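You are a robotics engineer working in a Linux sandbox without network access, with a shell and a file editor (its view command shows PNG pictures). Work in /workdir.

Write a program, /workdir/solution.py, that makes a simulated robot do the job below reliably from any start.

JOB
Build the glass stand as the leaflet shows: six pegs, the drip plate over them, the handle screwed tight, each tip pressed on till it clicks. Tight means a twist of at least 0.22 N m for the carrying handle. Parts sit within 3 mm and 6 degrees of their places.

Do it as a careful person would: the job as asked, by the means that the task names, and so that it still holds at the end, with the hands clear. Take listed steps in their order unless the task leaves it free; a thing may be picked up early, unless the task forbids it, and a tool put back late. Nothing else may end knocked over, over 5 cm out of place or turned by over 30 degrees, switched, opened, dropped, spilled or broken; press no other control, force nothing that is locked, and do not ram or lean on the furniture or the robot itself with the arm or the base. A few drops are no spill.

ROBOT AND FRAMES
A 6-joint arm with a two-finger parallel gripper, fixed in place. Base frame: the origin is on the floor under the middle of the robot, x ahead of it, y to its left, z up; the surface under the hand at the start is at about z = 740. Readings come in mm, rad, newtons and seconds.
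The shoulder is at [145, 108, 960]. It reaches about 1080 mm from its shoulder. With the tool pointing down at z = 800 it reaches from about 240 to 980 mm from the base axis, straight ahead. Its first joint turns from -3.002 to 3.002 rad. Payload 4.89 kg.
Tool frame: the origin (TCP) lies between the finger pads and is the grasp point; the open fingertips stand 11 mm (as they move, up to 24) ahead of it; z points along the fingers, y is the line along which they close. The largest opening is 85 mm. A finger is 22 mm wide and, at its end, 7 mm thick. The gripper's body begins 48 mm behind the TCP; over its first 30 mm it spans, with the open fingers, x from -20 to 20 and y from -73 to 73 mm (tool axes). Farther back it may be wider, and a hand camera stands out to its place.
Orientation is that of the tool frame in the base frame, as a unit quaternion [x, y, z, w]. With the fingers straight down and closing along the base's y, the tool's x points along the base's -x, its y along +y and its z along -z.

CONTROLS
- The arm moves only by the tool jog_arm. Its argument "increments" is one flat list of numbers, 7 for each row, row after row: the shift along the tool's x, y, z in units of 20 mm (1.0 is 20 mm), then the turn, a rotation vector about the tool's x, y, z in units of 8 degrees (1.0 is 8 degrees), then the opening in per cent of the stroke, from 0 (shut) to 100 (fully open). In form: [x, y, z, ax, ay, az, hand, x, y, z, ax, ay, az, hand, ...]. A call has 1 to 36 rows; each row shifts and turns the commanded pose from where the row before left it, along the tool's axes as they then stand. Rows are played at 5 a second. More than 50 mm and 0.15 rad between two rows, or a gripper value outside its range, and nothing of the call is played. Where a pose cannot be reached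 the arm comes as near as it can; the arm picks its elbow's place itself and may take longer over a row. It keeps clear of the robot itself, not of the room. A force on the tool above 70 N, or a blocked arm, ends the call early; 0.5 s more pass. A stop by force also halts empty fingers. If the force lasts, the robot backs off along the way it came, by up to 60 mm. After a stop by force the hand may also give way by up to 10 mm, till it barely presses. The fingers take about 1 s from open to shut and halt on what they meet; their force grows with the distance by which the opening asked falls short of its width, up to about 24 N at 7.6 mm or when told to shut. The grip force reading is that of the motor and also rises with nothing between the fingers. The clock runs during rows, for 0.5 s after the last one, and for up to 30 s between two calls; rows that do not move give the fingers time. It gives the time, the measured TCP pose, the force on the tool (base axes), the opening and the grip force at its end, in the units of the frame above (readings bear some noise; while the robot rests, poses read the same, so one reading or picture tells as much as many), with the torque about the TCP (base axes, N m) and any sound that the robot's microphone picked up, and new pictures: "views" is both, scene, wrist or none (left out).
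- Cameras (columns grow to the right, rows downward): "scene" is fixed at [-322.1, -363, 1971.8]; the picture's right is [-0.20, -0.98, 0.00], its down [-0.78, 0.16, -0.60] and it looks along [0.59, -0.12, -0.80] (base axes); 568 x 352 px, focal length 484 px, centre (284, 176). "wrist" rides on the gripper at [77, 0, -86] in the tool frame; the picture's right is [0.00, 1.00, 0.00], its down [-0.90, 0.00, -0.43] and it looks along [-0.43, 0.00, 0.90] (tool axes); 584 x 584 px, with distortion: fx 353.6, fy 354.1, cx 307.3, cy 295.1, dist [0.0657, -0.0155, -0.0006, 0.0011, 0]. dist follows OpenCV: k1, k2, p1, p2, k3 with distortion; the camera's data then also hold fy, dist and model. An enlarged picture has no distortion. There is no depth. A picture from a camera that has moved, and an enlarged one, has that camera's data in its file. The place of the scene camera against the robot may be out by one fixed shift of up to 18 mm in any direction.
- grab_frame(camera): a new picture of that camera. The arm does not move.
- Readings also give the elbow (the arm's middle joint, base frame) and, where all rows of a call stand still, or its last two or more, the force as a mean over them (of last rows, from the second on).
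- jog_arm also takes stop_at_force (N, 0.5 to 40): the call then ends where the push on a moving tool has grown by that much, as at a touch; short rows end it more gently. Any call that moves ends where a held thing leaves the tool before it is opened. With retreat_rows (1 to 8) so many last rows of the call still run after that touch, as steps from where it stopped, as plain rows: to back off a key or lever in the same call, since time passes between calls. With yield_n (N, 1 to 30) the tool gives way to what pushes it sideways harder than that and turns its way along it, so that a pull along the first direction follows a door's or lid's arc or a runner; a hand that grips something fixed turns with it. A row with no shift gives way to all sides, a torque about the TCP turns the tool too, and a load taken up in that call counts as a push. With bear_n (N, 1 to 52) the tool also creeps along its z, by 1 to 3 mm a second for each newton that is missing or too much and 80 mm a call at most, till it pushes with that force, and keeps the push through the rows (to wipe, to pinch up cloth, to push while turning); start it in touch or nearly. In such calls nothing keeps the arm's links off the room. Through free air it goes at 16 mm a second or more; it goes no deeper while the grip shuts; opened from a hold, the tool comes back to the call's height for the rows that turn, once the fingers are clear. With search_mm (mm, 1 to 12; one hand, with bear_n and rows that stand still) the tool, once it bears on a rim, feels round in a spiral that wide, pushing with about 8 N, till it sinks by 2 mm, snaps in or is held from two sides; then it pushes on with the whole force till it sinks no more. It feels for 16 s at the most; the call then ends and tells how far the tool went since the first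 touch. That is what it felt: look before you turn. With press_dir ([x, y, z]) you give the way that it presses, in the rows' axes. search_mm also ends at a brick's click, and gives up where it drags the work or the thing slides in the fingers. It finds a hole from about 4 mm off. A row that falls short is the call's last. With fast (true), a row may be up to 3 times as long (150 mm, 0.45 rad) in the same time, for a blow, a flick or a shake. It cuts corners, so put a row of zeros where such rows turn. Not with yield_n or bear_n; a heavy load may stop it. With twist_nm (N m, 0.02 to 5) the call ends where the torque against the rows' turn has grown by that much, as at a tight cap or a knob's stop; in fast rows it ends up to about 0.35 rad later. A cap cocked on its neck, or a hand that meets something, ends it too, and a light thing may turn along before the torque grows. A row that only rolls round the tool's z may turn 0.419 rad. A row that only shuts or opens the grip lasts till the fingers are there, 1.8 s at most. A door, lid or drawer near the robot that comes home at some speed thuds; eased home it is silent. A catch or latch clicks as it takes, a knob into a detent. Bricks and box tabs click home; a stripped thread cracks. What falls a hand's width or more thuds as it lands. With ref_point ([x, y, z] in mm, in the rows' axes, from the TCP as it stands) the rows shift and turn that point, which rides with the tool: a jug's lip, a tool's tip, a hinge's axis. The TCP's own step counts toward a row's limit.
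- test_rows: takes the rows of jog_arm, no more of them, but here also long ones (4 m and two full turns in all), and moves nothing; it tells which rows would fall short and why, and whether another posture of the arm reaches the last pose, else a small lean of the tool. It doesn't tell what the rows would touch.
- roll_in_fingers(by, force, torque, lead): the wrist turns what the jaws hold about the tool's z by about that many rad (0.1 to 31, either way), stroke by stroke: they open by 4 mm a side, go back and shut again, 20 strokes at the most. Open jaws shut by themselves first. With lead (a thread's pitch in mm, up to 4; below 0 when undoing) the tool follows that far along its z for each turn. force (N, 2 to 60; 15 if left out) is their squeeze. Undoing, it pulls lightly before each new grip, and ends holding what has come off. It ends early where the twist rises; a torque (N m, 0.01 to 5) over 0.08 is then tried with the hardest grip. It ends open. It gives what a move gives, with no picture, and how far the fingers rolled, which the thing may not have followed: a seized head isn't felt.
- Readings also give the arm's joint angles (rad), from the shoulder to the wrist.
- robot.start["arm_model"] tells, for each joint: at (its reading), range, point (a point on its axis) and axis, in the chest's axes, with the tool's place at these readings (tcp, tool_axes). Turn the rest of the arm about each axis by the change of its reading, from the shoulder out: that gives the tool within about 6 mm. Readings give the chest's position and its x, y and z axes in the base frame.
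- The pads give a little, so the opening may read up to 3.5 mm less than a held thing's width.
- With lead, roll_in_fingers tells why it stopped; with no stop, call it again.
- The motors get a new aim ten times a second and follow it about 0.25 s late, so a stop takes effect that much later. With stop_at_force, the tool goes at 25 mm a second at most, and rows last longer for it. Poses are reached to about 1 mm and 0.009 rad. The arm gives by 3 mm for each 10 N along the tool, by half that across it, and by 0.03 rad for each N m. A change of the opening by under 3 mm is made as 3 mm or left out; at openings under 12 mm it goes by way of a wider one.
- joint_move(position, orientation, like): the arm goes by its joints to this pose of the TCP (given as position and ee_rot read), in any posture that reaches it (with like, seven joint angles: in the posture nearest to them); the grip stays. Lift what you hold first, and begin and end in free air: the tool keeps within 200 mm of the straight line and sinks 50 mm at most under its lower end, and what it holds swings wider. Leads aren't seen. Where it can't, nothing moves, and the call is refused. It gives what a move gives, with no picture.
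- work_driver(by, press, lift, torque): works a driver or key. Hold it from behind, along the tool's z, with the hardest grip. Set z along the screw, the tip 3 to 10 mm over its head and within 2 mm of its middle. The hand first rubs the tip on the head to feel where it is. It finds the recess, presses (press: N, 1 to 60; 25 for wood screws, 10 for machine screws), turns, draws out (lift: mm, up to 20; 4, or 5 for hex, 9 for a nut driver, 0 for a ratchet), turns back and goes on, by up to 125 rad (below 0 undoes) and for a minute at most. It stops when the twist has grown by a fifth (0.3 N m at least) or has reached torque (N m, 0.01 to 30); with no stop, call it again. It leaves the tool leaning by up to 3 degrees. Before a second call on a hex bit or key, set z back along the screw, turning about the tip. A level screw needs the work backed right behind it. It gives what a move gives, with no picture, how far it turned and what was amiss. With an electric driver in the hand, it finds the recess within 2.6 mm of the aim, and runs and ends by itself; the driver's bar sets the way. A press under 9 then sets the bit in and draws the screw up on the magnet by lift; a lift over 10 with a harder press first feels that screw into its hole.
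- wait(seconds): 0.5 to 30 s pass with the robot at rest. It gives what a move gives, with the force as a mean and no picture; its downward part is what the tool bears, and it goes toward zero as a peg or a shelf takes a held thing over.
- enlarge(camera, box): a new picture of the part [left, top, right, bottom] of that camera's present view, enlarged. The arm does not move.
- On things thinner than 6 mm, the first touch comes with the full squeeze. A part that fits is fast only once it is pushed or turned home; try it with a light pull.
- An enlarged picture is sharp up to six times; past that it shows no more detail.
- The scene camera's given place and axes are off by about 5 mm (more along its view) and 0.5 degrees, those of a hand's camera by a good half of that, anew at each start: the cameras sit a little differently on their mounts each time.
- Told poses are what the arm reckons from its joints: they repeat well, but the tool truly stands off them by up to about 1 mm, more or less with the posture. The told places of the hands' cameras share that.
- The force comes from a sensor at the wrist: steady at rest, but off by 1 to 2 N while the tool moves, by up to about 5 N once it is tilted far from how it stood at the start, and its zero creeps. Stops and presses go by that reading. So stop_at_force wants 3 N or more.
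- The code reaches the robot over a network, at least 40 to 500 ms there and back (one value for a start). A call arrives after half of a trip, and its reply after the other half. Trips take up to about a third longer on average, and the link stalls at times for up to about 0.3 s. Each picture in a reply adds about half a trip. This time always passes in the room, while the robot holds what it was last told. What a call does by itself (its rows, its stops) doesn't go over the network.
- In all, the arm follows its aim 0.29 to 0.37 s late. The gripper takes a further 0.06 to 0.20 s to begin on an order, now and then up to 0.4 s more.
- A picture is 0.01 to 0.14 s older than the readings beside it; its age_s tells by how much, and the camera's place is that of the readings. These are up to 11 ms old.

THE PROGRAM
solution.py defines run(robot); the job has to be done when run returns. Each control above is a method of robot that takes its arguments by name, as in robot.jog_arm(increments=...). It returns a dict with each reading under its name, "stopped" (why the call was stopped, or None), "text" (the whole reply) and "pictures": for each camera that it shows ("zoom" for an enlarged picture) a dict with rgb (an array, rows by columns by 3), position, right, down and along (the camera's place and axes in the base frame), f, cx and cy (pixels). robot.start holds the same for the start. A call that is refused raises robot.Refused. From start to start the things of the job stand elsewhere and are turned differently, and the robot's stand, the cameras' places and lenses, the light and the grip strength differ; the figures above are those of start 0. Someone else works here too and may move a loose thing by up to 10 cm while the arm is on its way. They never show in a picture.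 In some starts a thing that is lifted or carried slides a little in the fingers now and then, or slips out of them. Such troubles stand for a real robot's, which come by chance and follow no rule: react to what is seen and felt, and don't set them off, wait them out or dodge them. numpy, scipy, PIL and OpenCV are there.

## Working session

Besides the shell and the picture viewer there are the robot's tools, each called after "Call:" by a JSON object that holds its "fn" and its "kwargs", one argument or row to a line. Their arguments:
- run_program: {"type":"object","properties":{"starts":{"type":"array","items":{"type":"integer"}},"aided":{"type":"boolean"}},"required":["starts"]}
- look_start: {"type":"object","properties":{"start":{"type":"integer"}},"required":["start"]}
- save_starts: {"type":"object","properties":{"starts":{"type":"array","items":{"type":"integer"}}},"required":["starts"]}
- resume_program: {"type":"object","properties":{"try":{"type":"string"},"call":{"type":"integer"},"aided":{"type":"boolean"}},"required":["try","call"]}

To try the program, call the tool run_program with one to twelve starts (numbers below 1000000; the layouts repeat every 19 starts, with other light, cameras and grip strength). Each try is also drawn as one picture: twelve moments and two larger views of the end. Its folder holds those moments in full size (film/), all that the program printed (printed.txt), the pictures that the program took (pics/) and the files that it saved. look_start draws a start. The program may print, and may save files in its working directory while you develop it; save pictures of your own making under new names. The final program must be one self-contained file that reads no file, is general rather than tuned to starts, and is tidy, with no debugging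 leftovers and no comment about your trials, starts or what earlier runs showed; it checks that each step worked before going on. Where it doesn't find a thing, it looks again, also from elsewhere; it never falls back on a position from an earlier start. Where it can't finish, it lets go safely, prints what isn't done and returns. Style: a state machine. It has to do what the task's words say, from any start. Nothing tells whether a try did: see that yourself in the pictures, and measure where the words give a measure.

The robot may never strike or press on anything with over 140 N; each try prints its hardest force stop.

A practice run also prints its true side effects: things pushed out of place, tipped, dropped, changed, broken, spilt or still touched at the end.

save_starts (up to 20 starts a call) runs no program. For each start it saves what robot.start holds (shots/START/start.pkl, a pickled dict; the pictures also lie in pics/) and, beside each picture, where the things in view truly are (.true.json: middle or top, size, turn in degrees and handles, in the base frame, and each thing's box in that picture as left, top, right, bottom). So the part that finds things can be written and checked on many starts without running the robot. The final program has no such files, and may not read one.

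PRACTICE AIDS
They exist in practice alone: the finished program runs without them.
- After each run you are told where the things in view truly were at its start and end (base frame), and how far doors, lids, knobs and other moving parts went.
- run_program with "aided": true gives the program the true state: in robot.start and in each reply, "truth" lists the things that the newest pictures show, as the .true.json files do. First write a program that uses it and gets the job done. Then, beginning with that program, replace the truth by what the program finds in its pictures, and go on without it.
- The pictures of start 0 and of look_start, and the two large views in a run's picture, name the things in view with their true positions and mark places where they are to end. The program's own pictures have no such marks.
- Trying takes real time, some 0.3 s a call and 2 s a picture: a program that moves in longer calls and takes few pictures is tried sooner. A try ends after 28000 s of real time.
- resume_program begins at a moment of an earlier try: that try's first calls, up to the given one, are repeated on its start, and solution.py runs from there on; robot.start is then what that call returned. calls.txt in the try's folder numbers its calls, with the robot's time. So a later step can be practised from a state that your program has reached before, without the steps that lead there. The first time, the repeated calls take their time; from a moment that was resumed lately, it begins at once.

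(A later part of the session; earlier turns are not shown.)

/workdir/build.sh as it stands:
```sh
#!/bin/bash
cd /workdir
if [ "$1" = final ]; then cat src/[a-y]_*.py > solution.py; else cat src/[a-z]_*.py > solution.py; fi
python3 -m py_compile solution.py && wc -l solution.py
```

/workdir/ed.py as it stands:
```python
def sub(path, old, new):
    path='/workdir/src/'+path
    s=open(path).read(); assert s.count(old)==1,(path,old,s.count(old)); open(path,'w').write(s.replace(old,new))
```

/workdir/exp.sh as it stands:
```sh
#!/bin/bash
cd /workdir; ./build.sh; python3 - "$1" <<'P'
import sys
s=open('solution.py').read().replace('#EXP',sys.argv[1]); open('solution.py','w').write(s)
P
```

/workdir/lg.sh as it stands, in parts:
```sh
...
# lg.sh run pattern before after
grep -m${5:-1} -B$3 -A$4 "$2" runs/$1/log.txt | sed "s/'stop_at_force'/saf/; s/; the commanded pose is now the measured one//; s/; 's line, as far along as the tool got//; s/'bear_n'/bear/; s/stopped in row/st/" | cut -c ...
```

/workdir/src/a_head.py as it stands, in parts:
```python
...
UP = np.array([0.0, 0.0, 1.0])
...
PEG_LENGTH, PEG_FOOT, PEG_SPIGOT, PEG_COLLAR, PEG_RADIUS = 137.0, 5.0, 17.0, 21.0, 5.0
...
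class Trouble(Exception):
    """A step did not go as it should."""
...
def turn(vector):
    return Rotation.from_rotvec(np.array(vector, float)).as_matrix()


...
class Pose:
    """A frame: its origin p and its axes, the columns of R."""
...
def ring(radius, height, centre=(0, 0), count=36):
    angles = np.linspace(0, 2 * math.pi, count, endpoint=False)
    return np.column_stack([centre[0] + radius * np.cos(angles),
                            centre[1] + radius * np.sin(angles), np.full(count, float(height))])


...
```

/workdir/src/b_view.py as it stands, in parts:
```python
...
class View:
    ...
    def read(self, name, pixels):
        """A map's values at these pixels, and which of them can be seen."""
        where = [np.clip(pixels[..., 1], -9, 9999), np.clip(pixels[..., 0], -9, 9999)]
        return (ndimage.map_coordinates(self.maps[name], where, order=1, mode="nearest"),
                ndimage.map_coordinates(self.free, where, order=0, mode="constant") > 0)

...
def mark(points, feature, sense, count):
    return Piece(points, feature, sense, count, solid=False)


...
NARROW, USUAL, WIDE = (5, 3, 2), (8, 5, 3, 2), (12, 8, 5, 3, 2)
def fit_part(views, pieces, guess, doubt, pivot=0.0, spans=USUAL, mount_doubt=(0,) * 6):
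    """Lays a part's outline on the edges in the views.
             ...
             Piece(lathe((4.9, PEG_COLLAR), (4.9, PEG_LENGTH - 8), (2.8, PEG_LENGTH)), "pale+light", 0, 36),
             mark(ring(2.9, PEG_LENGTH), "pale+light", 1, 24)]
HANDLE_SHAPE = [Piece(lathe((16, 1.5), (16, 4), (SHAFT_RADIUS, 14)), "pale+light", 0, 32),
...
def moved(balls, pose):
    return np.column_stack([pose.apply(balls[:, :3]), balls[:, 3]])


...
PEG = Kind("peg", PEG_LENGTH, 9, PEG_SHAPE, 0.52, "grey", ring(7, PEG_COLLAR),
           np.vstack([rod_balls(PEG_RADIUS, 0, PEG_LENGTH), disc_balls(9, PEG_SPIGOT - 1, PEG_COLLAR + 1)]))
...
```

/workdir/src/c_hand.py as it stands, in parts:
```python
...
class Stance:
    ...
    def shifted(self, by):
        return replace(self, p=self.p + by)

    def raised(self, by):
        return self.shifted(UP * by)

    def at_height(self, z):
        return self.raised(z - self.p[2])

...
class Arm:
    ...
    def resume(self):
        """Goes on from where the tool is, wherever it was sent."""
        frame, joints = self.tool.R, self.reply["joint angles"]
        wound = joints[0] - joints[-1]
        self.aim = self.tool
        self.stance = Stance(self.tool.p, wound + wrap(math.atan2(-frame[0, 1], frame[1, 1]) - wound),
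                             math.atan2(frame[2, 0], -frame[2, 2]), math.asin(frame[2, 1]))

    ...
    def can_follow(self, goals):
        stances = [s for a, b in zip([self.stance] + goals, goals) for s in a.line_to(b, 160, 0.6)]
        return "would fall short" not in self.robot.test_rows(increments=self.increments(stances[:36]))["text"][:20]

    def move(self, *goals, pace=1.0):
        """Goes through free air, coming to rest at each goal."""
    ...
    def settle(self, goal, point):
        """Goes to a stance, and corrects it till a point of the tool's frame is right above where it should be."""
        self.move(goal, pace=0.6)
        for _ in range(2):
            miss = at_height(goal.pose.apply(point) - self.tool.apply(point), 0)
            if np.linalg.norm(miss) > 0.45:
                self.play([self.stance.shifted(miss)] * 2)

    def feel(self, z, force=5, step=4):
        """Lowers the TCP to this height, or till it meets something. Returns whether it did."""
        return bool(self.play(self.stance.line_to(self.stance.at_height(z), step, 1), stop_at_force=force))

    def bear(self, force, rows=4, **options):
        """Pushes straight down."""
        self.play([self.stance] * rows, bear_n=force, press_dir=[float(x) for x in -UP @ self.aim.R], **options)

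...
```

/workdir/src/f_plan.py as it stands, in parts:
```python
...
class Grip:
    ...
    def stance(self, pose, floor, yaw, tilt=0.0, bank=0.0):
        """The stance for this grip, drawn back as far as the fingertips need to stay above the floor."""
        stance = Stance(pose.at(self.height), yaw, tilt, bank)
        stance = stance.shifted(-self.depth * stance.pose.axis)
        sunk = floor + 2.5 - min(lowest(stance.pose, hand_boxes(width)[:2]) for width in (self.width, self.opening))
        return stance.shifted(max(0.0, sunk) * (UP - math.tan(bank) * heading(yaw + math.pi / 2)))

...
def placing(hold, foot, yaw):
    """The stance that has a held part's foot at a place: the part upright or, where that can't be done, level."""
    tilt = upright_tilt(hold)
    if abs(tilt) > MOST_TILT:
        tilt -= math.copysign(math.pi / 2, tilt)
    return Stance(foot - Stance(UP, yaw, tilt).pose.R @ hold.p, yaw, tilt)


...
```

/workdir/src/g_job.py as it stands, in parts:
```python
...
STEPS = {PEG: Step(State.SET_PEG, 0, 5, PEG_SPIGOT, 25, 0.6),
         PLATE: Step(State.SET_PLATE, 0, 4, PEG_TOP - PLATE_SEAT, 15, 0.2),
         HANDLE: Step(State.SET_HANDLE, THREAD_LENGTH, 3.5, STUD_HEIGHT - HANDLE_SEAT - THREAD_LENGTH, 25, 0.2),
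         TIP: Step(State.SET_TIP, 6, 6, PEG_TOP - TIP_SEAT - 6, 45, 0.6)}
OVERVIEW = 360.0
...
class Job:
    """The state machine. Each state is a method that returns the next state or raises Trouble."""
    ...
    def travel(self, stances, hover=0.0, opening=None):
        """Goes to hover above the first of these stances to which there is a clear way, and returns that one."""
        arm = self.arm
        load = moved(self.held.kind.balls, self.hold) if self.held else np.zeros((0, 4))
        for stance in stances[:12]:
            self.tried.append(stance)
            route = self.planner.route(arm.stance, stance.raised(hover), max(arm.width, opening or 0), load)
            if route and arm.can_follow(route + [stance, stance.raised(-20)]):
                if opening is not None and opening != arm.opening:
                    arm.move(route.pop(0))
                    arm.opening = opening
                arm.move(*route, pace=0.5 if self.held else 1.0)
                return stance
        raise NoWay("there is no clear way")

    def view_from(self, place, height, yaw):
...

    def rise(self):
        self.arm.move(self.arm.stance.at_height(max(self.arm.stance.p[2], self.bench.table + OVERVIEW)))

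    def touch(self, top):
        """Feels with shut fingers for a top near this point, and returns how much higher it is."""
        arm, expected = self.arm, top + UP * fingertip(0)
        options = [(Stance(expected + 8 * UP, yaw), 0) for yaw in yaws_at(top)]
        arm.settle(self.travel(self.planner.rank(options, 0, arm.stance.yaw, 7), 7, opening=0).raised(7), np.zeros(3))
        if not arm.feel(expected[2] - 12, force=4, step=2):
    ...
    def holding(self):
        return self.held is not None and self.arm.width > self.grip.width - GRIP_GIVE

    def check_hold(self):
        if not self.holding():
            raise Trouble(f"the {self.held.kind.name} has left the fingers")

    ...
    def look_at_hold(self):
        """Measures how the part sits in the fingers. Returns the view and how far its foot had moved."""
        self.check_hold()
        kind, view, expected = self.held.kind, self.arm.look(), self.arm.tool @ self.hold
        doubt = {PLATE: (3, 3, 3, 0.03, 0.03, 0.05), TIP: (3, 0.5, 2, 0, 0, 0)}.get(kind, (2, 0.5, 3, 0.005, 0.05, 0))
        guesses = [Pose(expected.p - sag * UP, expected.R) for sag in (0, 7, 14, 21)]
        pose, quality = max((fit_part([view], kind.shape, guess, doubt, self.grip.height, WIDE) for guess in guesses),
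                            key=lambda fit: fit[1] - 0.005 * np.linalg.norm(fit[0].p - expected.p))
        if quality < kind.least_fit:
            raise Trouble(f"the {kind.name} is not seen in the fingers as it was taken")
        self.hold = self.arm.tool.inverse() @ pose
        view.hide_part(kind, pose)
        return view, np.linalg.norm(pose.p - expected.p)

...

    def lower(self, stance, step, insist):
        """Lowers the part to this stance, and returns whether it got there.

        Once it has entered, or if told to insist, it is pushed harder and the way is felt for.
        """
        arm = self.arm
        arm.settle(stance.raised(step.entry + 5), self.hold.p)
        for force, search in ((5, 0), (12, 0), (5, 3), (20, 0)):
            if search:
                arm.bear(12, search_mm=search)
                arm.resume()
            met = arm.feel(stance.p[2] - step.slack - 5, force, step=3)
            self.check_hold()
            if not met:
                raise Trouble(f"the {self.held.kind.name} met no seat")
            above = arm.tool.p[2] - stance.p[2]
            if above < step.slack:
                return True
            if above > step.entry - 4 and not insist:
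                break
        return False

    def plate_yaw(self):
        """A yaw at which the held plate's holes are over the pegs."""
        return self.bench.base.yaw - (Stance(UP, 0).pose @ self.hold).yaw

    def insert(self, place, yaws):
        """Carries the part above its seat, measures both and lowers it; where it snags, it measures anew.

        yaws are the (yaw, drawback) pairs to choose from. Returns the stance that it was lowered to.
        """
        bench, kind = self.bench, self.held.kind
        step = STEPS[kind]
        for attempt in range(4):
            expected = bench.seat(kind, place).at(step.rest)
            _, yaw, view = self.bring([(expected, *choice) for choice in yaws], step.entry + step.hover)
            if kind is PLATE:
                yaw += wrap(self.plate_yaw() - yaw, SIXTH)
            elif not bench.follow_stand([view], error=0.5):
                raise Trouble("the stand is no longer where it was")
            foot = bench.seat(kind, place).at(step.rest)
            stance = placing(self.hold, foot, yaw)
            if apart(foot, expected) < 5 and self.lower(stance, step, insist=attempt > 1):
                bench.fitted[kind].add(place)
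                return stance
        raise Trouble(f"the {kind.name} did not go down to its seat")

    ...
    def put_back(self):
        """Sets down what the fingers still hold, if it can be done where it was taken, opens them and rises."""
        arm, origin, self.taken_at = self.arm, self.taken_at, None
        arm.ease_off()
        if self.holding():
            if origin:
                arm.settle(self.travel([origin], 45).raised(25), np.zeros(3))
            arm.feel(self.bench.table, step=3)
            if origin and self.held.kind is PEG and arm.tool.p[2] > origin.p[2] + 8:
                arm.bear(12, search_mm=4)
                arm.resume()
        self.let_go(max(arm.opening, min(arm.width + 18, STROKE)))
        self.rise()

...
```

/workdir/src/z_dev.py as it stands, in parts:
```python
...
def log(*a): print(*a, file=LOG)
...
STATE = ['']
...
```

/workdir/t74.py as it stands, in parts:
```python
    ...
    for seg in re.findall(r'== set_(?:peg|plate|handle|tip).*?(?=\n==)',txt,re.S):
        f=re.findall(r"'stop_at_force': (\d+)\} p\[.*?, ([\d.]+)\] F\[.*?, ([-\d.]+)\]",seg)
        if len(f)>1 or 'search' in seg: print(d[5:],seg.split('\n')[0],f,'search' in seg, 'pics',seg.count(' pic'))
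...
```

```bash
cd /workdir; cat > /tmp/e2.py <<'E'
import sys
sys.path.insert(0,'/workdir')
from ed import sub
sub('b_view.py','mark(ring(2.9, PEG_LENGTH), "pale+light", 1, 24)','mark(ring(2.9, PEG_LENGTH), "pale+light", 0, 24)')
sub('g_job.py','''    def rise(self):
        self.arm.move(self.arm.stance.at_height(max(self.arm.stance.p[2], self.bench.table + OVERVIEW)))
''','''    def rise(self):
        """Goes straight up to the height of the overview, or as far as the arm can."""
        arm = self.arm
        for z in np.arange(self.bench.table + OVERVIEW, arm.stance.p[2] + 5, -30):
            if arm.can_follow([arm.stance.at_height(z)]):
                arm.move(arm.stance.at_height(z))
                break
''')
sub('g_job.py','''        """Measures how the part sits in the fingers. Returns the view and how far its foot had moved."""
''','''        """Measures how the part sits in the fingers. Returns the view and how far its foot had moved.

        A slide along the line of sight hardly shows, so it is believed only if it fits clearly better.
        """
''')
sub('g_job.py','''        guesses = [Pose(expected.p - sag * UP, expected.R) for sag in (0, 7, 14, 21)]
        pose, quality = max((fit_part([view], kind.shape, guess, doubt, self.grip.height, WIDE) for guess in guesses),
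                            key=lambda fit: fit[1] - 0.005 * np.linalg.norm(fit[0].p - expected.p))
''','''        guesses = [Pose(expected.p - sag * UP, expected.R) for sag in (0, -7, 7, 14, 21)]
        fits = [fit_part([view], kind.shape, guess, doubt, self.grip.height, WIDE) for guess in guesses]
        pose, quality = max(fits, key=lambda fit: fit[1] + 0.12 * (fit is fits[0]))
''')
s=open('/workdir/src/g_job.py').read()
a=s.index('    def lower(self'); b=s.index('    def plate_yaw')
s=s[:a]+'''    def lower(self, stance, step, insist):
        """Lowers the part to this stance, and returns whether it got there.

        It is pushed harder only once it has entered. If told to insist, it also tries all round the stance.
        """
        arm = self.arm
        for offset in [np.zeros(3), *ring(3, 0, count=6 * insist)]:
            arm.settle(stance.shifted(offset).raised(step.entry + 5), self.hold.p)
            for force, search in ((5, 0), (12, 0), (5, 3), (20, 0)):
                if search:
                    arm.bear(12, search_mm=search)
                    arm.resume()
                met = arm.feel(stance.p[2] - step.slack - 5, force, step=3)
                self.check_hold()
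                above = arm.tool.p[2] - stance.p[2]
                if not met or above < step.slack:
                    return met
                if above > step.entry - 4:
                    break
            arm.move(arm.stance.at_height(stance.p[2] + step.entry + 5), pace=0.5)
        return False

'''+s[b:]
open('/workdir/src/g_job.py','w').write(s)
sub('g_job.py','''where it snags, it measures anew.
''','''where it snags, from another side.
''')
sub('g_job.py','''                return stance
        raise Trouble(f"the {kind.name} did not go''','''                return stance
            yaws = [(other, drawback + 10 * (abs(other - yaw) < 0.6)) for other, drawback in yaws]
        raise Trouble(f"the {kind.name} did not go''')
sub('g_job.py','insist=attempt > 1','insist=attempt > 0')
sub('g_job.py','''        if self.holding():
            if origin:
                arm.settle(self.travel([origin], 45).raised(25), np.zeros(3))
            arm.feel(self.bench.table, step=3)
            if origin and self.held.kind is PEG and arm.tool.p[2] > origin.p[2] + 8:
                arm.bear(12, search_mm=4)
                arm.resume()
''','''        if self.holding() and origin:
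            self.travel([origin], 45)
            with contextlib.suppress(Trouble):
                self.look_at_hold()
            if self.held.kind is PEG:
                self.lower(placing(self.hold, self.held.pose.p, origin.yaw), STEPS[PEG], insist=True)
        if self.holding():
            arm.feel(self.bench.table, step=3)
''')
E
python3 /tmp/e2.py; ./build.sh; awk 'length>120' src/[a-y]*.py; time python3 t68.py '02[0356]_*' | grep -i "peg\|start\|stand"
```

```text
1753 solution.py
has_peg FALSE              256 med 0.27 [(0.41, '155'), (0.41, '115'), (0.4, '172'), (0.4, '117')]
has_peg true               254 med 0.78 [(0.62, '164'), (0.68, '119'), (0.68, '119'), (0.68, '128')]
peg peak                   256 med 0.63 [(0.45, '162'), (0.46, '117'), (0.46, '124'), (0.46, '167')]
peg q FALSE                24 med 0.215 [(0.42, '155'), (0.32, '163'), (0.31, '118'), (0.3, '178')]
peg q true                 256 med 0.82 [(0.64, '160'), (0.66, '131'), (0.67, '131'), (0.7, '116')]
stand q FALSE              225 med 0.19 [(0.65, '130'), (0.36, '172'), (0.35, '178'), (0.34, '141')]
stand q true               225 med 0.76 [(0.61, '130'), (0.64, '130'), (0.64, '131'), (0.64, '131')]
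real	4m24.555s
user	8m36.054s
sys	0m1.545s
```

```bash
cd /workdir; cat > /tmp/exp1.py <<'E'
_lah = Job.look_at_hold; SEEN = {}
def lah(self):
    view, slide = _lah(self)
    name = self.held.kind.name
    if SEEN.get('last') is not self.held: SEEN['last'] = self.held; SEEN[name] = SEEN.get(name, 0) + 1; SEEN['n'] = 0
    SEEN['n'] += 1
    key = (name, SEEN[name]); h = self.hold
    if STATE[0] == 'set_down': return view, slide
    if key == ('peg', 1) and SEEN['n'] == 1: self.hold = Pose(h.p + [-3.5, 0, 7], turn([0, -0.025, 0]) @ h.R); log('TEST corrupt', key)
    if key == ('peg', 2) and SEEN['n'] <= 2: self.hold = Pose(h.p + [4, 0, 0], h.R); log('TEST corrupt', key)
    if key == ('peg', 3) and SEEN['n'] == 1: log('TEST trouble'); raise Trouble('test')
    if key == ('peg', 5) and SEEN['n'] == 1: log('TEST trouble'); raise Trouble('test')
    if key == ('peg', 5) and SEEN['n'] == 2: self.hold = Pose(h.p + [3, 2, 0], h.R); log('TEST corrupt', key)
    if name == 'drip plate' and SEEN['n'] <= 2: self.hold = Pose(h.p + [3, 3, 0], h.R); log('TEST corrupt', key)
    if name == 'handle' and SEEN['n'] <= 2: self.hold = Pose(h.p + [3.5, 0, 0], h.R); log('TEST corrupt', key)
    if key == ('tip', 1) and SEEN['n'] <= 2: self.hold = Pose(h.p + [4, 0, 0], h.R); log('TEST corrupt', key)
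    if key == ('tip', 2) and SEEN['n'] == 1: log('TEST trouble'); raise Trouble('test')
    return view, slide
Job.look_at_hold = lah
E
./exp.sh "$(cat /tmp/exp1.py)"
```

```text
1753 solution.py
```

Call:
{"fn": "run_program", "kwargs": {
  "starts": [192,182,191]
}}

```text
start 192: the program ran to its end; ended at 1046 s after 552 calls; force stops 0; side effects: none; picture: runs/028_start192/film.png
truly, at the start (base frame, mm): chrome peg middle [433.0, -624.0, 813.0], turned -135.0 degrees; chrome peg middle [398.0, -660.0, 813.0], turned -135.0 degrees; chrome peg middle [363.0, -695.0, 813.0], turned -135.0 degrees; chrome peg middle [469.0, -660.0, 813.0], turned -135.0 degrees; chrome peg middle [433.0, -695.0, 813.0], turned -135.0 degrees; chrome peg middle [398.0, -730.0, 813.0], turned -135.0 degrees; drip plate middle [747.0, -276.0, 752.0], turned 139.0 degrees; carrying handle middle [457.0, -274.0, 752.0], turned -133.0 degrees; peg tip middle [425.0, -350.0, 750.0], turned -82.0 degrees; peg tip middle [296.0, -515.0, 750.0], turned -138.0 degrees; peg tip middle [302.0, -575.0, 750.0], turned 94.0 degrees; peg tip middle [352.0, -531.0, 750.0], turned 85.0 degrees; peg tip middle [423.0, -546.0, 750.0], turned -119.0 degrees; peg tip middle [264.0, -658.0, 750.0], turned -173.0 degrees
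truly, at the end (base frame, mm): chrome peg middle [628.0, -402.0, 813.0], turned -135.0 degrees; chrome peg middle [652.0, -488.0, 813.0], turned -136.0 degrees; chrome peg middle [588.0, -552.0, 813.0], turned -135.0 degrees; chrome peg middle [541.0, -378.0, 813.0], turned -136.0 degrees; chrome peg middle [478.0, -442.0, 813.0], turned -150.0 degrees; chrome peg middle [501.0, -529.0, 813.0], turned -148.0 degrees; drip plate middle [565.0, -465.0, 778.0], turned 165.0 degrees; carrying handle middle [564.0, -465.0, 865.0], turned -104.0 degrees; peg tip middle [588.0, -552.0, 878.0], turned -157.0 degrees; peg tip middle [501.0, -529.0, 878.0], turned 30.0 degrees; peg tip middle [541.0, -378.0, 878.0], turned 19.0 degrees; peg tip middle [628.0, -402.0, 878.0], turned -169.0 degrees; peg tip middle [478.0, -442.0, 878.0], turned -158.0 degrees
set_peg: test
set_peg: test
set_tip: test
The glass stand is built.

start 182: the program ran to its end; ended at 1895 s after 954 calls; force stops 0; side effects: none; picture: runs/028_start182/film.png
truly, at the start (base frame, mm): chrome peg middle [469.0, -518.0, 813.0], turned -135.0 degrees; chrome peg middle [433.0, -554.0, 813.0], turned -135.0 degrees; chrome peg middle [398.0, -589.0, 813.0], turned -135.0 degrees; chrome peg middle [504.0, -554.0, 813.0], turned -135.0 degrees; chrome peg middle [469.0, -589.0, 813.0], turned -135.0 degrees; chrome peg middle [433.0, -624.0, 813.0], turned -135.0 degrees; drip plate middle [862.0, -133.0, 752.0], turned 64.0 degrees; carrying handle middle [537.0, -212.0, 758.0], turned -5.0 degrees; peg tip middle [413.0, -333.0, 750.0], turned 123.0 degrees; peg tip middle [550.0, -530.0, 750.0], turned -89.0 degrees; peg tip middle [592.0, -639.0, 750.0], turned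 -51.0 degrees; peg tip middle [410.0, -251.0, 750.0], turned 53.0 degrees; peg tip middle [689.0, -484.0, 750.0], turned 32.0 degrees; peg tip middle [530.0, -715.0, 750.0], turned -57.0 degrees
truly, at the end (base frame, mm): chrome peg middle [723.0, -301.0, 760.0], turned 60.0 degrees; chrome peg middle [493.0, -504.0, 767.0], turned 113.0 degrees; chrome peg middle [686.0, -383.0, 813.0], turned -135.0 degrees; chrome peg middle [577.0, -272.0, 813.0], turned -135.0 degrees; chrome peg middle [663.0, -296.0, 813.0], turned 170.0 degrees; chrome peg middle [513.0, -336.0, 813.0], turned -135.0 degrees; drip plate middle [862.0, -133.0, 752.0], turned 64.0 degrees; carrying handle middle [537.0, -212.0, 758.0], turned -5.0 degrees; peg tip middle [413.0, -333.0, 750.0], turned 123.0 degrees; peg tip middle [550.0, -530.0, 750.0], turned -89.0 degrees; peg tip middle [592.0, -639.0, 750.0], turned -51.0 degrees; peg tip middle [410.0, -251.0, 750.0], turned 53.0 degrees; peg tip middle [689.0, -484.0, 750.0], turned 32.0 degrees; peg tip middle [530.0, -715.0, 750.0], turned -57.0 degrees
set_peg: test
set_peg: test
choose: no peg was found
choose: no peg was found
choose: no peg was found
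choose: no peg was found
fetch: there is no room to take the peg
fetch: there is no room to take the peg
choose: no peg was found
fetch: the peg is no longer where it was seen
survey: there is no way to a place to look from
fetch: the peg is no longer where it was seen
choose: no peg was found
choose: no peg was found
choose: no peg was found
choose: no peg was found
choose: no peg was found
choose: no peg was found
fetch: the peg is no longer where it was seen
choose: no peg was found
Not done: 2 x peg, 1 x drip plate, 1 x handle, 6 x tip.

start 191: the program ran to its end; ended at 1023 s after 582 calls; force stops 0; side effects: none; picture: runs/028_start191/film.png
truly, at the start (base frame, mm): chrome peg middle [398.0, -589.0, 813.0], turned -135.0 degrees; chrome peg middle [363.0, -624.0, 813.0], turned -135.0 degrees; chrome peg middle [328.0, -660.0, 813.0], turned -135.0 degrees; chrome peg middle [434.0, -624.0, 813.0], turned -135.0 degrees; chrome peg middle [398.0, -660.0, 813.0], turned -135.0 degrees; chrome peg middle [363.0, -695.0, 813.0], turned -135.0 degrees; drip plate middle [744.0, -128.0, 752.0], turned -173.0 degrees; carrying handle middle [319.0, -473.0, 758.0], turned 172.0 degrees; peg tip middle [434.0, -810.0, 750.0], turned 89.0 degrees; peg tip middle [578.0, -224.0, 750.0], turned 43.0 degrees; peg tip middle [501.0, -606.0, 750.0], turned -137.0 degrees; peg tip middle [214.0, -505.0, 750.0], turned 112.0 degrees; peg tip middle [154.0, -523.0, 750.0], turned 124.0 degrees; peg tip middle [501.0, -711.0, 750.0], turned -30.0 degrees
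truly, at the end (base frame, mm): chrome peg middle [593.0, -366.0, 813.0], turned -90.0 degrees; chrome peg middle [616.0, -453.0, 813.0], turned -134.0 degrees; chrome peg middle [552.0, -517.0, 813.0], turned -134.0 degrees; chrome peg middle [506.0, -343.0, 813.0], turned -93.0 degrees; chrome peg middle [442.0, -406.0, 813.0], turned -137.0 degrees; chrome peg middle [465.0, -493.0, 813.0], turned -135.0 degrees; drip plate middle [529.0, -430.0, 778.0], turned -135.0 degrees; carrying handle middle [529.0, -430.0, 865.0], turned -114.0 degrees; peg tip middle [442.0, -406.0, 878.0], turned 104.0 degrees; peg tip middle [552.0, -517.0, 878.0], turned -31.0 degrees; peg tip middle [616.0, -453.0, 878.0], turned 144.0 degrees; peg tip middle [465.0, -493.0, 878.0], turned -68.0 degrees; peg tip middle [506.0, -343.0, 878.0], turned 48.0 degrees; peg tip middle [593.0, -366.0, 878.0], turned 44.0 degrees
set_peg: test
set_peg: test
set_tip: test
The glass stand is built.
```

```bash
cd /workdir; sed -n '/== set_peg/,$p' runs/028_start182/log.txt | grep -v "^  fit peg" | sed "s/'stop_at_force'/saf/; s/; the commanded pose is now the measured one//; s/; 's line, as far along as the tool got//; s/'bear_n'/bear/; s/stopped in row/st/" | cut -c1-170 | head -90
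```

```text
== set_peg #49 [78.2] 
  #51 [86.1] 35r g0  p[665.1, -295.4, 910.6] F[0.5, -0.3, 1.0] Tz0.02 w9.6 j6 -0.651 
  #52 pic
TEST corrupt ('peg', 1)
  fit ? q0.92 d[-0.43 -0.75  0.  ] tool[ 65.16 -65.29 170.58] ax[-1.99  2.01] 
  #53 [87.6] 2r g0  p[664.5, -296.4, 895.9] F[0.2, 1.0, 0.9] Tz0.02 w9.6 j6 -0.651 
  #54 [88.7] 2r g0  p[663.5, -296.3, 895.8] F[0.3, 0.6, 1.4] Tz0.03 w9.6 j6 -0.653 
  #55 [89.9] 2r g0  p[664.0, -295.2, 895.9] F[0.4, 0.5, 0.6] Tz0.03 w9.6 j6 -0.651 
  #56 [91.8] 11r g0 {saf: 5} p[663.7, -295.3, 884.9] F[0.4, 0.1, 1.8] Tz0.01 w9.6 j6 -0.642 st 7: touch
  #57 [93.2] 8r g0 {saf: 12} p[664.3, -295.4, 884.7] F[0.6, 0.1, 1.8] Tz0.0 w9.6 j6 -0.642 st 4: touch
  #58 [110.6] 4r g0 {bear: 12, 'search_mm': 3} p[662.3, -297.2, 883.6] F[1.6, 2.8, 10.0] Tz0.01 w9.6 j6 -0.639 the tool went since the first touch: [-1.7, -1.9, -1.1]
  #59 [111.8] 7r g0 {saf: 5} p[661.9, -297.6, 883.4] F[0.7, 1.1, 1.8] Tz0.01 w9.6 j6 -0.646 st 3: touch
  #60 [113.9] 7r g0 {saf: 20} p[662.5, -298.1, 872.3] F[1.3, 2.0, 18.3] Tz0.01 w9.6 j6 -0.653 
  #62 [119.2] 22r g0  p[663.9, -296.7, 915.5] F[0.6, 0.7, 0.6] Tz0.02 w9.6 j6 0.12 
  #63 pic
  #65 [122.4] 10r g0  p[662.7, -297.5, 911.7] F[0.4, 0.0, 1.0] Tz0.02 w9.6 j6 0.126 
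  #66 pic
  fit ? q0.90 d[-0.21  0.14  0.  ] tool[-10.42 -87.65 172.02] ax[63.06 -4.52] 
  #67 [124.1] 3r g0  p[664.8, -297.9, 887.4] F[0.6, 0.1, 0.6] Tz0.01 w9.6 j6 0.126 
  #68 [126.3] 11r g0 {saf: 5} p[664.3, -298.6, 872.2] F[0.8, 0.6, 1.9] Tz0.03 w9.6 j6 0.124 st 8: touch
  #69 [127.8] 6r g0 {saf: 12} p[664.8, -299.2, 871.9] F[1.3, 0.1, 2.1] Tz0.02 w9.6 j6 0.124 st 4: touch
  #70 [145.1] 4r g0 {bear: 12, 'search_mm': 3} p[662.0, -299.4, 871.1] F[1.3, -0.2, 8.7] Tz-0.02 w9.6 j6 0.133 the tool went since the first touch: [-2.4, -0.6, -0.9]
  #71 [146.3] 6r g0 {saf: 5} p[661.5, -299.1, 871.3] F[1.0, 0.1, 1.7] Tz0.01 w9.6 j6 0.119 st 3: touch
  #72 [148.1] 6r g0 {saf: 20} p[662.2, -299.2, 870.0] F[0.5, 0.1, 0.1] Tz-0.02 w9.6 j6 0.12 st 6: touch
  #73 [149.6] 2r g33  p[661.2, -298.3, 870.4] F[0.9, -0.3, 1.1] Tz-0.01 w27.7 j6 0.12 
== fetch #73 [149.6] peg[ 505. -554.  813.]
  #75 [154.3] 19r g33  p[505.4, -554.9, 912.4] F[0.1, 0.1, 1.2] Tz0.01 w27.7 j6 -1.349 
  #76 pic
  #77 [155.7] 2r g33  p[504.6, -554.8, 909.4] F[0.4, -0.1, 1.2] Tz0.01 w27.7 j6 -1.351 
  #78 [156.8] 2r g33  p[504.6, -553.5, 909.3] F[0.1, -0.4, 1.8] Tz0.0 w27.7 j6 -1.349 
  #79 [159.4] 9r g33 {saf: 5} p[504.5, -553.7, 867.5] F[0.6, -0.1, 0.2] Tz0.01 w27.7 j6 -1.351 
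  #80 [160.9] 2r g0  p[504.5, -553.6, 867.5] F[0.3, 0.1, 0.3] Tz0.01 w9.9 j6 -1.351 
== set_peg #80 [160.9] 
  #82 [168.4] 33r g0  p[576.9, -273.1, 909.0] F[0.4, -0.3, 1.0] Tz0.0 w9.9 j6 -0.984 
  #83 pic
TEST corrupt ('peg', 2)
  fit ? q0.81 d[ 0.35 -0.25  0.  ] tool[  0.91 -90.2  169.1 ] ax[-4.23  1.45] 
  #84 [170.1] 3r g0  p[581.4, -271.2, 888.5] F[-0.3, 0.4, 0.5] Tz0.02 w9.9 j6 -0.97 
  #85 [172.6] 11r g0 {saf: 5} p[580.8, -271.7, 867.9] F[0.2, 0.2, 1.4] Tz0.02 w9.9 j6 -0.969 st 9: touch
  #86 [174.1] 2r g33  p[580.8, -271.7, 867.9] F[0.2, 0.0, 1.0] Tz0.02 w27.7 j6 -0.969 
== fetch #86 [174.1] peg[ 434. -554.  813.]
  #88 [178.7] 18r g33  p[432.9, -553.2, 911.8] F[0.1, 0.1, 1.5] Tz0.03 w27.7 j6 -1.176 
  #89 pic
  #90 [180.0] 2r g33  p[433.9, -553.5, 909.9] F[0.6, 0.1, 1.6] Tz0.02 w27.7 j6 -1.175 
  #91 [182.5] 9r g33 {saf: 5} p[433.7, -553.4, 867.3] F[-0.4, 0.3, 0.5] Tz0.01 w27.7 j6 -1.176 
  #92 [184.3] 2r g0  p[433.6, -553.4, 867.3] F[0.0, -0.2, 0.5] Tz0.01 w9.6 j6 -1.178 
== set_peg #92 [184.3] 
  #94 [192.0] 34r g0  p[686.9, -383.7, 909.7] F[0.6, -0.3, 1.5] Tz0.02 w9.6 j6 -0.731 
  #95 pic
TEST trouble
!! TROUBLE set_peg test
== recover #95 [192.0] 
  #97 [199.3] 31r g0  p[433.8, -554.3, 912.0] F[0.4, 0.4, 1.2] Tz0.03 w9.6 j6 -1.178 
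  #98 pic
  #99 [200.8] 2r g0  p[432.8, -554.2, 895.4] F[0.7, 0.2, 0.9] Tz0.04 w9.6 j6 -1.185 
  #100 [201.9] 2r g0  p[432.0, -552.9, 895.6] F[0.7, -0.2, 0.8] Tz0.01 w9.6 j6 -1.185 
  #101 [203.1] 2r g0  p[431.6, -553.9, 895.5] F[0.8, -0.1, 0.4] Tz0.02 w9.6 j6 -1.185 
  #102 [205.1] 11r g0 {saf: 5} p[431.8, -553.9, 884.3] F[1.0, -0.3, 1.7] Tz0.02 w9.6 j6 -1.187 st 7: touch
  #103 [206.4] 7r g0 {saf: 12} p[431.9, -554.2, 884.0] F[1.0, 0.4, 1.4] Tz0.02 w9.6 j6 -1.187 st 4: touch
  #104 [223.8] 4r g0 {bear: 12, 'search_mm': 3} p[429.4, -556.2, 882.9] F[0.6, 0.9, 9.2] Tz0.02 w9.6 j6 -1.178 the tool went since the first touch: [-2.4, -1.6, -1.1]
  #105 [225.0] 7r g0 {saf: 5} p[429.4, -556.1, 883.0] F[0.6, 0.2, 1.4] Tz0.01 w9.6 j6 -1.185 st 3: touch
  #106 [227.1] 7r g0 {saf: 20} p[429.1, -556.5, 872.7] F[0.1, 2.2, 17.6] Tz0.03 w9.6 j6 -1.185 
  #107 [229.5] 36r g0 {saf: 5} p[429.0, -556.9, 850.7] F[1.2, -0.1, 2.0] Tz0.02 w9.6 j6 -1.185 st 9: touch
  #108 [231.1] 2r g32  p[429.1, -555.8, 850.9] F[0.8, -0.5, 1.0] Tz0.02 w27.7 j6 -1.183 
  #110 [234.0] 10r g32  p[428.3, -555.4, 1099.4] F[0.4, 0.4, 0.5] Tz0.01 w27.7 j6 -1.185 
== survey #110 [234.0] 
  #112 [235.3] 2r g32  p[428.3, -555.4, 1099.2] F[0.2, 0.2, 0.7] Tz0.01 w27.7 j6 -1.185 
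  #113 [240.4] 22r g100  p[663.8, -80.5, 1099.8] F[0.5, -0.2, 0.7] Tz0.0 w85.1 j6 -1.806 
  #114 pic
  #116 [244.0] 13r g100  p[599.1, -297.4, 1099.5] F[-0.3, 0.2, 0.4] Tz0.01 w85.1 j6 -1.838 
  #117 pic
  #119 [247.7] 13r g100  p[466.3, -480.6, 1099.2] F[0.8, 0.1, 0.9] Tz0.02 w85.1 j6 -1.857 
  #120 pic
  #122 [251.3] 13r g100  p[279.0, -608.0, 1100.0] F[0.2, 0.5, 0.6] Tz0.0 w85.1 j6 -1.862 
  #123 pic
  #125 [263.4] 36r g100  p[399.3, -680.6, 1099.4] F[0.3, -0.2, 1.0] Tz0.02 w85.1 j6 1.321 
  #126 [264.7] 3r g100  p[399.2, -680.6, 1099.5] F[0.1, -0.4, 1.1] Tz0.01 w85.1 j6 1.321 
  #127 pic
  #129 [268.8] 15r g100  p[609.1, -503.0, 1099.5] F[-0.4, -0.3, 0.7] Tz0.0 w85.1 j6 1.342 
  #130 pic
  #132 [272.8] 15r g100  p[744.4, -264.3, 1099.1] F[0.6, -0.1, 0.8] Tz0.01 w85.1 j6 1.363 
  #133 pic
  #135 [276.8] 15r g100  p[789.9, 6.9, 1099.4] F[0.0, -0.3, 0.9] Tz-0.01 w85.1 j6 1.386 
  #136 pic
  #138 [292.4] 36r g100  p[520.9, 131.2, 1099.2] F[0.4, -0.3, 0.9] Tz0.0 w85.1 j6 -1.731 
  #139 [294.5] 7r g100  p[512.2, 135.4, 1099.1] F[0.2, 0.1, 1.2] Tz0.01 w85.1 j6 -1.824 
  #140 pic
  #142 [298.5] 15r g100  p[508.3, -152.2, 1099.5] F[0.3, 0.0, 0.5] Tz0.01 w85.1 j6 -1.897 
  #143 pic
  #145 [302.7] 16r g100  p[333.9, -412.6, 1100.7] F[0.7, -0.3, 1.1] Tz0.0 w85.1 j6 -1.941 
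```

```bash
cd /workdir; grep -A6 -E "^  #(63|66|98|52|95) pic" runs/028_start182/log.txt | grep "pic\|fit" | cut -c1-150; for r in 192 191; do echo $r; grep -c . runs/028_start$r/log.txt; sed -n '/== set_peg/,$p' runs/028_start$r/log.txt | awk '/^== /{keep=0; buf=$0; next} /TEST/{ if(!keep) print buf; keep=1} keep && /stop_at|search|TEST|TROUBLE/{print}' | sed "s/'stop_at_force'/saf/; s/; the commanded pose is now the measured one//; s/; 's line, as far along as the tool got//; s/'bear_n'/bear/; s/stopped in row/st/; s/Tz.*j6//" | cut -c1-130; done
```

```text
  #52 pic
  fit peg q0.98 d[1.37 0.13 1.26] tool[ -0.6    0.14 121.88] ax[11.32 -1.61] 
  fit peg q0.62 d[-0.6   0.12 -1.18] tool[  1.36   0.13 117.31] ax[-9.4  -0.71] 
  fit peg q0.77 d[3.86 0.01 2.14] tool[ -3.08   0.02 128.  ] ax[26.8   1.25] 
  fit peg q0.61 d[8.   0.31 0.42] tool[ -7.2    0.33 136.73] ax[72.74 -4.7 ] 
  fit peg q0.48 d[-3.58  0.33 -3.57] tool[  4.41   0.26 147.69] ax[-35.45  -1.53] 
  #63 pic
  fit peg q0.60 d[ 3.15 -2.09  4.25] tool[ -7.64   0.82 124.48] ax[67.27 -4.8 ] 
  fit peg q0.72 d[ 2.01 -0.94  1.98] tool[ -5.84   0.79 119.81] ax[66.62 -4.61] 
  fit peg q0.54 d[ 6.04 -5.16  0.47] tool[-12.28   0.76 135.09] ax[99.22 -4.26] 
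  fit peg q0.62 d[ 7.95 -6.55  1.55] tool[-14.84   1.17 140.9 ] ax[115.07 -11.55] 
  fit peg q0.43 d[-1.67  2.29 -2.25] tool[ -2.21   0.82 152.21] ax[ 2.18 -2.87] 
  #66 pic
  fit peg q0.64 d[-0.88  0.76  3.79] tool[ -6.24   0.72 120.77] ax[72.35 -4.73] 
  fit peg q0.69 d[-1.67  1.62 -0.64] tool[ -4.91   0.75 118.28] ax[54.2  -6.49] 
  fit peg q0.62 d[ 2.17 -1.64  0.81] tool[-10.71   1.22 130.49] ax[104.23 -11.87] 
  fit peg q0.58 d[ 3.53 -3.09  1.33] tool[-13.11   1.19 136.83] ax[104.64 -10.69] 
  fit peg q0.56 d[ 5.22 -4.89  1.63] tool[-15.99   1.15 143.36] ax[123.84  -8.01] 
  fit ? q0.90 d[-0.21  0.14  0.  ] tool[-10.42 -87.65 172.02] ax[63.06 -4.52] 
  #95 pic
  fit peg q0.97 d[0.8  0.   0.01] tool[ -0.26   0.01 122.53] ax[-0.28 -0.74] 
  fit peg q0.73 d[-1.51  0.04 -1.19] tool[  2.01   0.02 116.71] ax[-14.18   3.6 ] 
  fit peg q0.71 d[3.3  0.05 1.04] tool[ -2.73   0.07 128.52] ax[11.94  0.66] 
  fit peg q0.64 d[ 7.33  0.02 -0.7 ] tool[ -6.7    0.08 137.28] ax[54.48 -1.56] 
  fit peg q0.64 d[10.41  0.31 -1.1 ] tool[ -9.73   0.4  144.7 ] ax[73.26 -7.53] 
  #98 pic
  fit peg q0.75 d[ 5.34 -0.27  0.29] tool[ -5.61  -0.26 122.25] ax[42.32  1.47] 
  fit peg q0.45 d[ 2.81  0.11 -0.54] tool[ -3.08   0.12 116.08] ax[30.16 -4.43] 
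  fit peg q0.87 d[ 2.48 -0.06  0.22] tool[ -2.73  -0.05 129.32] ax[10.83 -1.73] 
  fit peg q0.85 d[ 6.21 -0.06 -0.53] tool[ -6.45  -0.04 137.07] ax[57.52 -2.28] 
  fit peg q0.56 d[ 5.96  0.34 -1.78] tool[ -6.17   0.35 145.32] ax[50.26 -6.43] 
192
692
== set_peg #48 [80.4] 
TEST corrupt ('peg', 1)
  #55 [94.5] 11r g0 {saf: 5} p[627.5, -401.1, 883.4] F[0.0, -1.3, -0.2]  -0.798 st 7: touch
  #56 [96.1] 7r g0 {saf: 12} p[627.9, -401.3, 883.4] F[0.2, -0.8, 0.2]  -0.798 st 4: touch
  #57 [104.0] 4r g0 {bear: 12, 'search_mm': 3} p[630.3, -400.0, 866.4] F[-0.3, 0.0, 1.3]  -0.792 the tool went since the first tou
  #58 [105.2] 1r g0 {saf: 5} p[630.3, -400.1, 866.4] F[-0.1, -0.7, 0.0]  -0.792 st 1: touch
== set_peg #67 [119.9] 
TEST corrupt ('peg', 2)
  #72 [132.0] 11r g0 {saf: 5} p[543.6, -378.0, 867.6] F[-0.7, 0.2, -0.1]  -1.141 st 10: touch
== set_peg #81 [146.9] 
TEST trouble
!! TROUBLE set_peg test
== set_peg #129 [236.6] 
TEST trouble
!! TROUBLE set_peg test
== recover #132 [243.8] 
TEST corrupt ('peg', 5)
  #139 [256.5] 11r g0 {saf: 5} p[436.4, -691.7, 883.5] F[0.1, -0.5, 0.2]  -2.555 st 4: touch
  #144 [263.0] 11r g0 {saf: 5} p[438.7, -692.0, 883.4] F[0.1, -0.8, -0.1]  -2.552 st 5: touch
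  #149 [269.3] 11r g0 {saf: 5} p[438.0, -689.1, 883.4] F[0.2, -0.8, -0.1]  -2.543 st 4: touch
  #154 [275.7] 11r g0 {saf: 5} p[434.8, -688.7, 883.3] F[-0.1, -1.1, 0.4]  -2.555 st 4: touch
  #159 [283.3] 11r g0 {saf: 5} p[432.6, -692.0, 866.5] F[0.9, -1.7, 0.8]  -2.553 st 10: touch
  #160 [284.6] 36r g0 {saf: 5} p[432.5, -691.6, 866.5] F[-0.1, -1.8, 0.3]  -2.553 st 3: touch
== set_plate #241 [430.5] 
TEST corrupt ('drip plate', 1)
  #247 [448.8] 36r g0 {saf: 5} p[566.2, -465.8, 829.2] F[-2.3, 0.2, -0.2]  -1.203 st 31: touch
  #248 [450.3] 16r g0 {saf: 12} p[565.7, -465.4, 828.6] F[-3.2, 0.5, 0.4]  -1.203 st 4: touch
  #249 [454.7] 4r g0 {bear: 12, 'search_mm': 3} p[564.1, -465.6, 794.3] F[-0.9, 0.0, 1.3]  -1.204 the tool went since the first to
  #250 [455.9] 4r g0 {saf: 5} p[564.1, -465.6, 794.3] F[-0.5, -1.4, 0.6]  -1.204 st 3: touch
== set_handle #287 [521.0] 
TEST corrupt ('handle', 2)
  #292 [530.9] 7r g0 {saf: 5} p[566.6, -463.3, 945.4] F[0.1, -0.1, 1.2]  -1.456 st 4: touch
TEST corrupt ('handle', 2)
  #300 [542.8] 7r g0 {saf: 5} p[564.3, -460.9, 945.5] F[-0.3, 0.0, 0.4]  -2.248 st 4: touch
  #305 [549.1] 7r g0 {saf: 5} p[567.9, -461.8, 945.4] F[0.1, -0.6, 0.7]  -2.238 st 4: touch
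  #310 [555.5] 7r g0 {saf: 5} p[567.8, -458.0, 945.4] F[0.2, -0.2, 1.0]  -2.231 st 4: touch
  #314 [560.7] 7r g0 {saf: 5} p[564.3, -460.1, 945.3] F[0.4, -0.1, 0.3]  -2.25 st 4: touch
  #319 [567.0] 7r g0 {saf: 5} p[561.1, -460.4, 945.4] F[-0.4, -0.2, 0.5]  -2.243 st 4: touch
  #324 [573.8] 7r g0 {saf: 5} p[563.8, -466.3, 938.6] F[0.9, -3.0, -2.3]  -2.255 st 6: touch
== set_tip #382 [735.3] 
TEST corrupt ('tip', 1)
  #390 [750.8] 9r g0 {saf: 5} p[656.6, -490.1, 907.3] F[0.2, -0.5, 1.4]  -0.599 st 5: touch
TEST corrupt ('tip', 1)
  #398 [762.0] 9r g0 {saf: 5} p[657.1, -485.0, 907.4] F[0.3, -0.3, 0.4]  -1.388 st 3: touch
  #401 [765.9] 9r g0 {saf: 5} p[660.5, -485.6, 907.2] F[-0.2, -0.3, 1.0]  -1.374 st 4: touch
  #406 [772.2] 9r g0 {saf: 5} p[657.9, -483.0, 907.3] F[-0.5, -0.7, 0.8]  -1.377 st 4: touch
  #409 [776.0] 9r g0 {saf: 5} p[655.8, -483.1, 907.3] F[-0.1, -0.1, 0.9]  -1.377 st 4: touch
  #414 [782.8] 9r g0 {saf: 5} p[652.9, -486.7, 901.7] F[-1.4, -2.9, 0.9]  -1.389 st 6: touch
== set_tip #425 [802.7] 
TEST trouble
!! TROUBLE set_tip test
191
749
== set_peg #51 [76.7] 
TEST corrupt ('peg', 1)
  #57 [88.5] 11r g0 {saf: 5} p[591.7, -366.5, 884.6] F[0.6, -0.1, 0.8]  -0.805 st 6: touch
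  #58 [89.8] 7r g0 {saf: 12} p[591.9, -366.7, 884.6] F[0.8, 0.4, 0.9]  -0.805 st 4: touch
  #59 [107.0] 4r g0 {bear: 12, 'search_mm': 3} p[590.0, -365.5, 884.0] F[1.0, -2.0, 7.4]  -0.775 the tool went since the first tou
  #60 [108.1] 7r g0 {saf: 5} p[590.5, -364.3, 884.4] F[0.3, -0.5, 0.5]  -0.789 st 3: touch
  #61 [109.7] 7r g0 {saf: 20} p[590.9, -364.5, 884.2] F[0.6, 0.3, 1.3]  -0.799 st 5: touch
  #70 [122.8] 11r g0 {saf: 5} p[591.9, -366.8, 867.2] F[0.3, 0.0, 0.8]  -1.602 st 10: touch
== set_peg #79 [136.0] 
TEST corrupt ('peg', 2)
  #84 [146.1] 11r g0 {saf: 5} p[509.6, -339.4, 885.1] F[0.0, 0.5, 0.3]  -1.665 st 3: touch
TEST corrupt ('peg', 2)
  #93 [159.4] 11r g0 {saf: 5} p[505.7, -337.1, 868.1] F[0.4, -0.2, 0.3]  -2.44 st 9: touch
== set_peg #102 [172.5] 
TEST trouble
!! TROUBLE set_peg test
== set_peg #154 [256.5] 
TEST trouble
!! TROUBLE set_peg test
== recover #157 [263.4] 
TEST corrupt ('peg', 5)
  #164 [274.9] 11r g0 {saf: 5} p[401.8, -660.2, 884.6] F[0.6, 0.6, 0.7]  -1.531 st 4: touch
  #167 [278.3] 11r g0 {saf: 5} p[405.9, -660.2, 884.8] F[0.3, 0.7, 0.2]  -1.524 st 4: touch
  #170 [281.7] 11r g0 {saf: 5} p[404.5, -658.1, 884.6] F[0.5, 0.0, 0.2]  -1.525 st 4: touch
  #173 [285.0] 11r g0 {saf: 5} p[401.3, -657.9, 884.6] F[0.3, 0.3, 0.0]  -1.531 st 3: touch
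  #178 [291.5] 11r g0 {saf: 5} p[399.7, -659.7, 867.6] F[0.3, 0.4, 1.0]  -1.532 st 9: touch
  #179 [292.6] 36r g0 {saf: 5} p[399.6, -659.7, 867.6] F[0.3, 0.4, 0.9]  -1.532 st 3: touch
== set_plate #262 [426.2] 
TEST corrupt ('drip plate', 1)
  #270 [446.6] 36r g0 {saf: 5} p[532.7, -430.5, 837.7] F[-2.4, 1.0, -1.7]  -1.213 st 29: touch
  #271 [447.9] 18r g0 {saf: 12} p[532.9, -430.3, 836.8] F[-2.1, 2.0, -0.2]  -1.211 st 4: touch
  #272 [452.5] 4r g0 {bear: 12, 'search_mm': 3} p[530.0, -429.5, 802.4] F[0.5, 0.7, -0.8]  -1.241 the tool went since the first to
  #273 [453.6] 6r g0 {saf: 5} p[530.0, -429.7, 802.4] F[-0.5, 2.3, 1.4]  -1.241 st 3: touch
  #274 [455.2] 6r g0 {saf: 20} p[530.0, -429.6, 802.3] F[-0.2, 1.3, 0.4]  -1.243 st 5: touch
TEST corrupt ('drip plate', 1)
  #283 [475.1] 36r g0 {saf: 5} p[529.2, -429.5, 817.3] F[0.2, 0.4, -1.6]  -2.339 
  #284 [476.8] 8r g0 {saf: 5} p[529.4, -429.8, 804.9] F[0.5, 0.5, -1.9]  -2.339 st 6: touch
== set_handle #317 [532.2] 
TEST corrupt ('handle', 2)
  #325 [546.8] 7r g0 {saf: 5} p[533.0, -428.5, 946.8] F[0.7, 1.0, 0.7]  -1.463 st 4: touch
TEST corrupt ('handle', 2)
  #333 [557.1] 7r g0 {saf: 5} p[529.6, -425.8, 946.9] F[0.7, 0.1, 0.9]  -2.255 st 4: touch
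  #337 [561.6] 7r g0 {saf: 5} p[533.3, -425.6, 946.9] F[0.4, 0.5, 1.0]  -2.25 st 4: touch
  #342 [567.1] 7r g0 {saf: 5} p[531.4, -423.2, 947.0] F[0.4, 1.0, -0.1]  -2.25 st 4: touch
  #347 [572.6] 7r g0 {saf: 5} p[528.2, -424.4, 946.7] F[0.5, 0.5, 0.4]  -2.25 st 4: touch
  #352 [578.1] 7r g0 {saf: 5} p[527.6, -426.0, 946.9] F[0.6, 0.1, 0.9]  -2.258 st 4: touch
  #357 [584.0] 7r g0 {saf: 5} p[528.6, -430.3, 939.8] F[3.2, -4.2, -0.7]  -2.262 st 6: touch
== set_tip #423 [744.8] 
TEST corrupt ('tip', 1)
  #430 [756.9] 9r g0 {saf: 5} p[620.2, -454.3, 908.6] F[0.6, 0.6, 1.1]  -0.602 st 5: touch
TEST corrupt ('tip', 1)
  #436 [764.7] 9r g0 {saf: 5} p[618.0, -457.3, 908.6] F[0.6, 0.5, 0.9]  0.169 st 4: touch
  #441 [770.3] 9r g0 {saf: 5} p[621.0, -457.1, 908.7] F[1.4, 0.9, 1.4]  0.175 st 4: touch
  #444 [773.8] 9r g0 {saf: 5} p[618.9, -454.3, 907.2] F[-0.3, 0.9, 0.8]  0.182 st 4: touch
  #449 [779.7] 9r g0 {saf: 5} p[616.3, -454.1, 903.9] F[0.3, 2.5, 0.7]  0.173 st 6: touch
== set_tip #460 [796.8] 
TEST trouble
!! TROUBLE set_tip test
```

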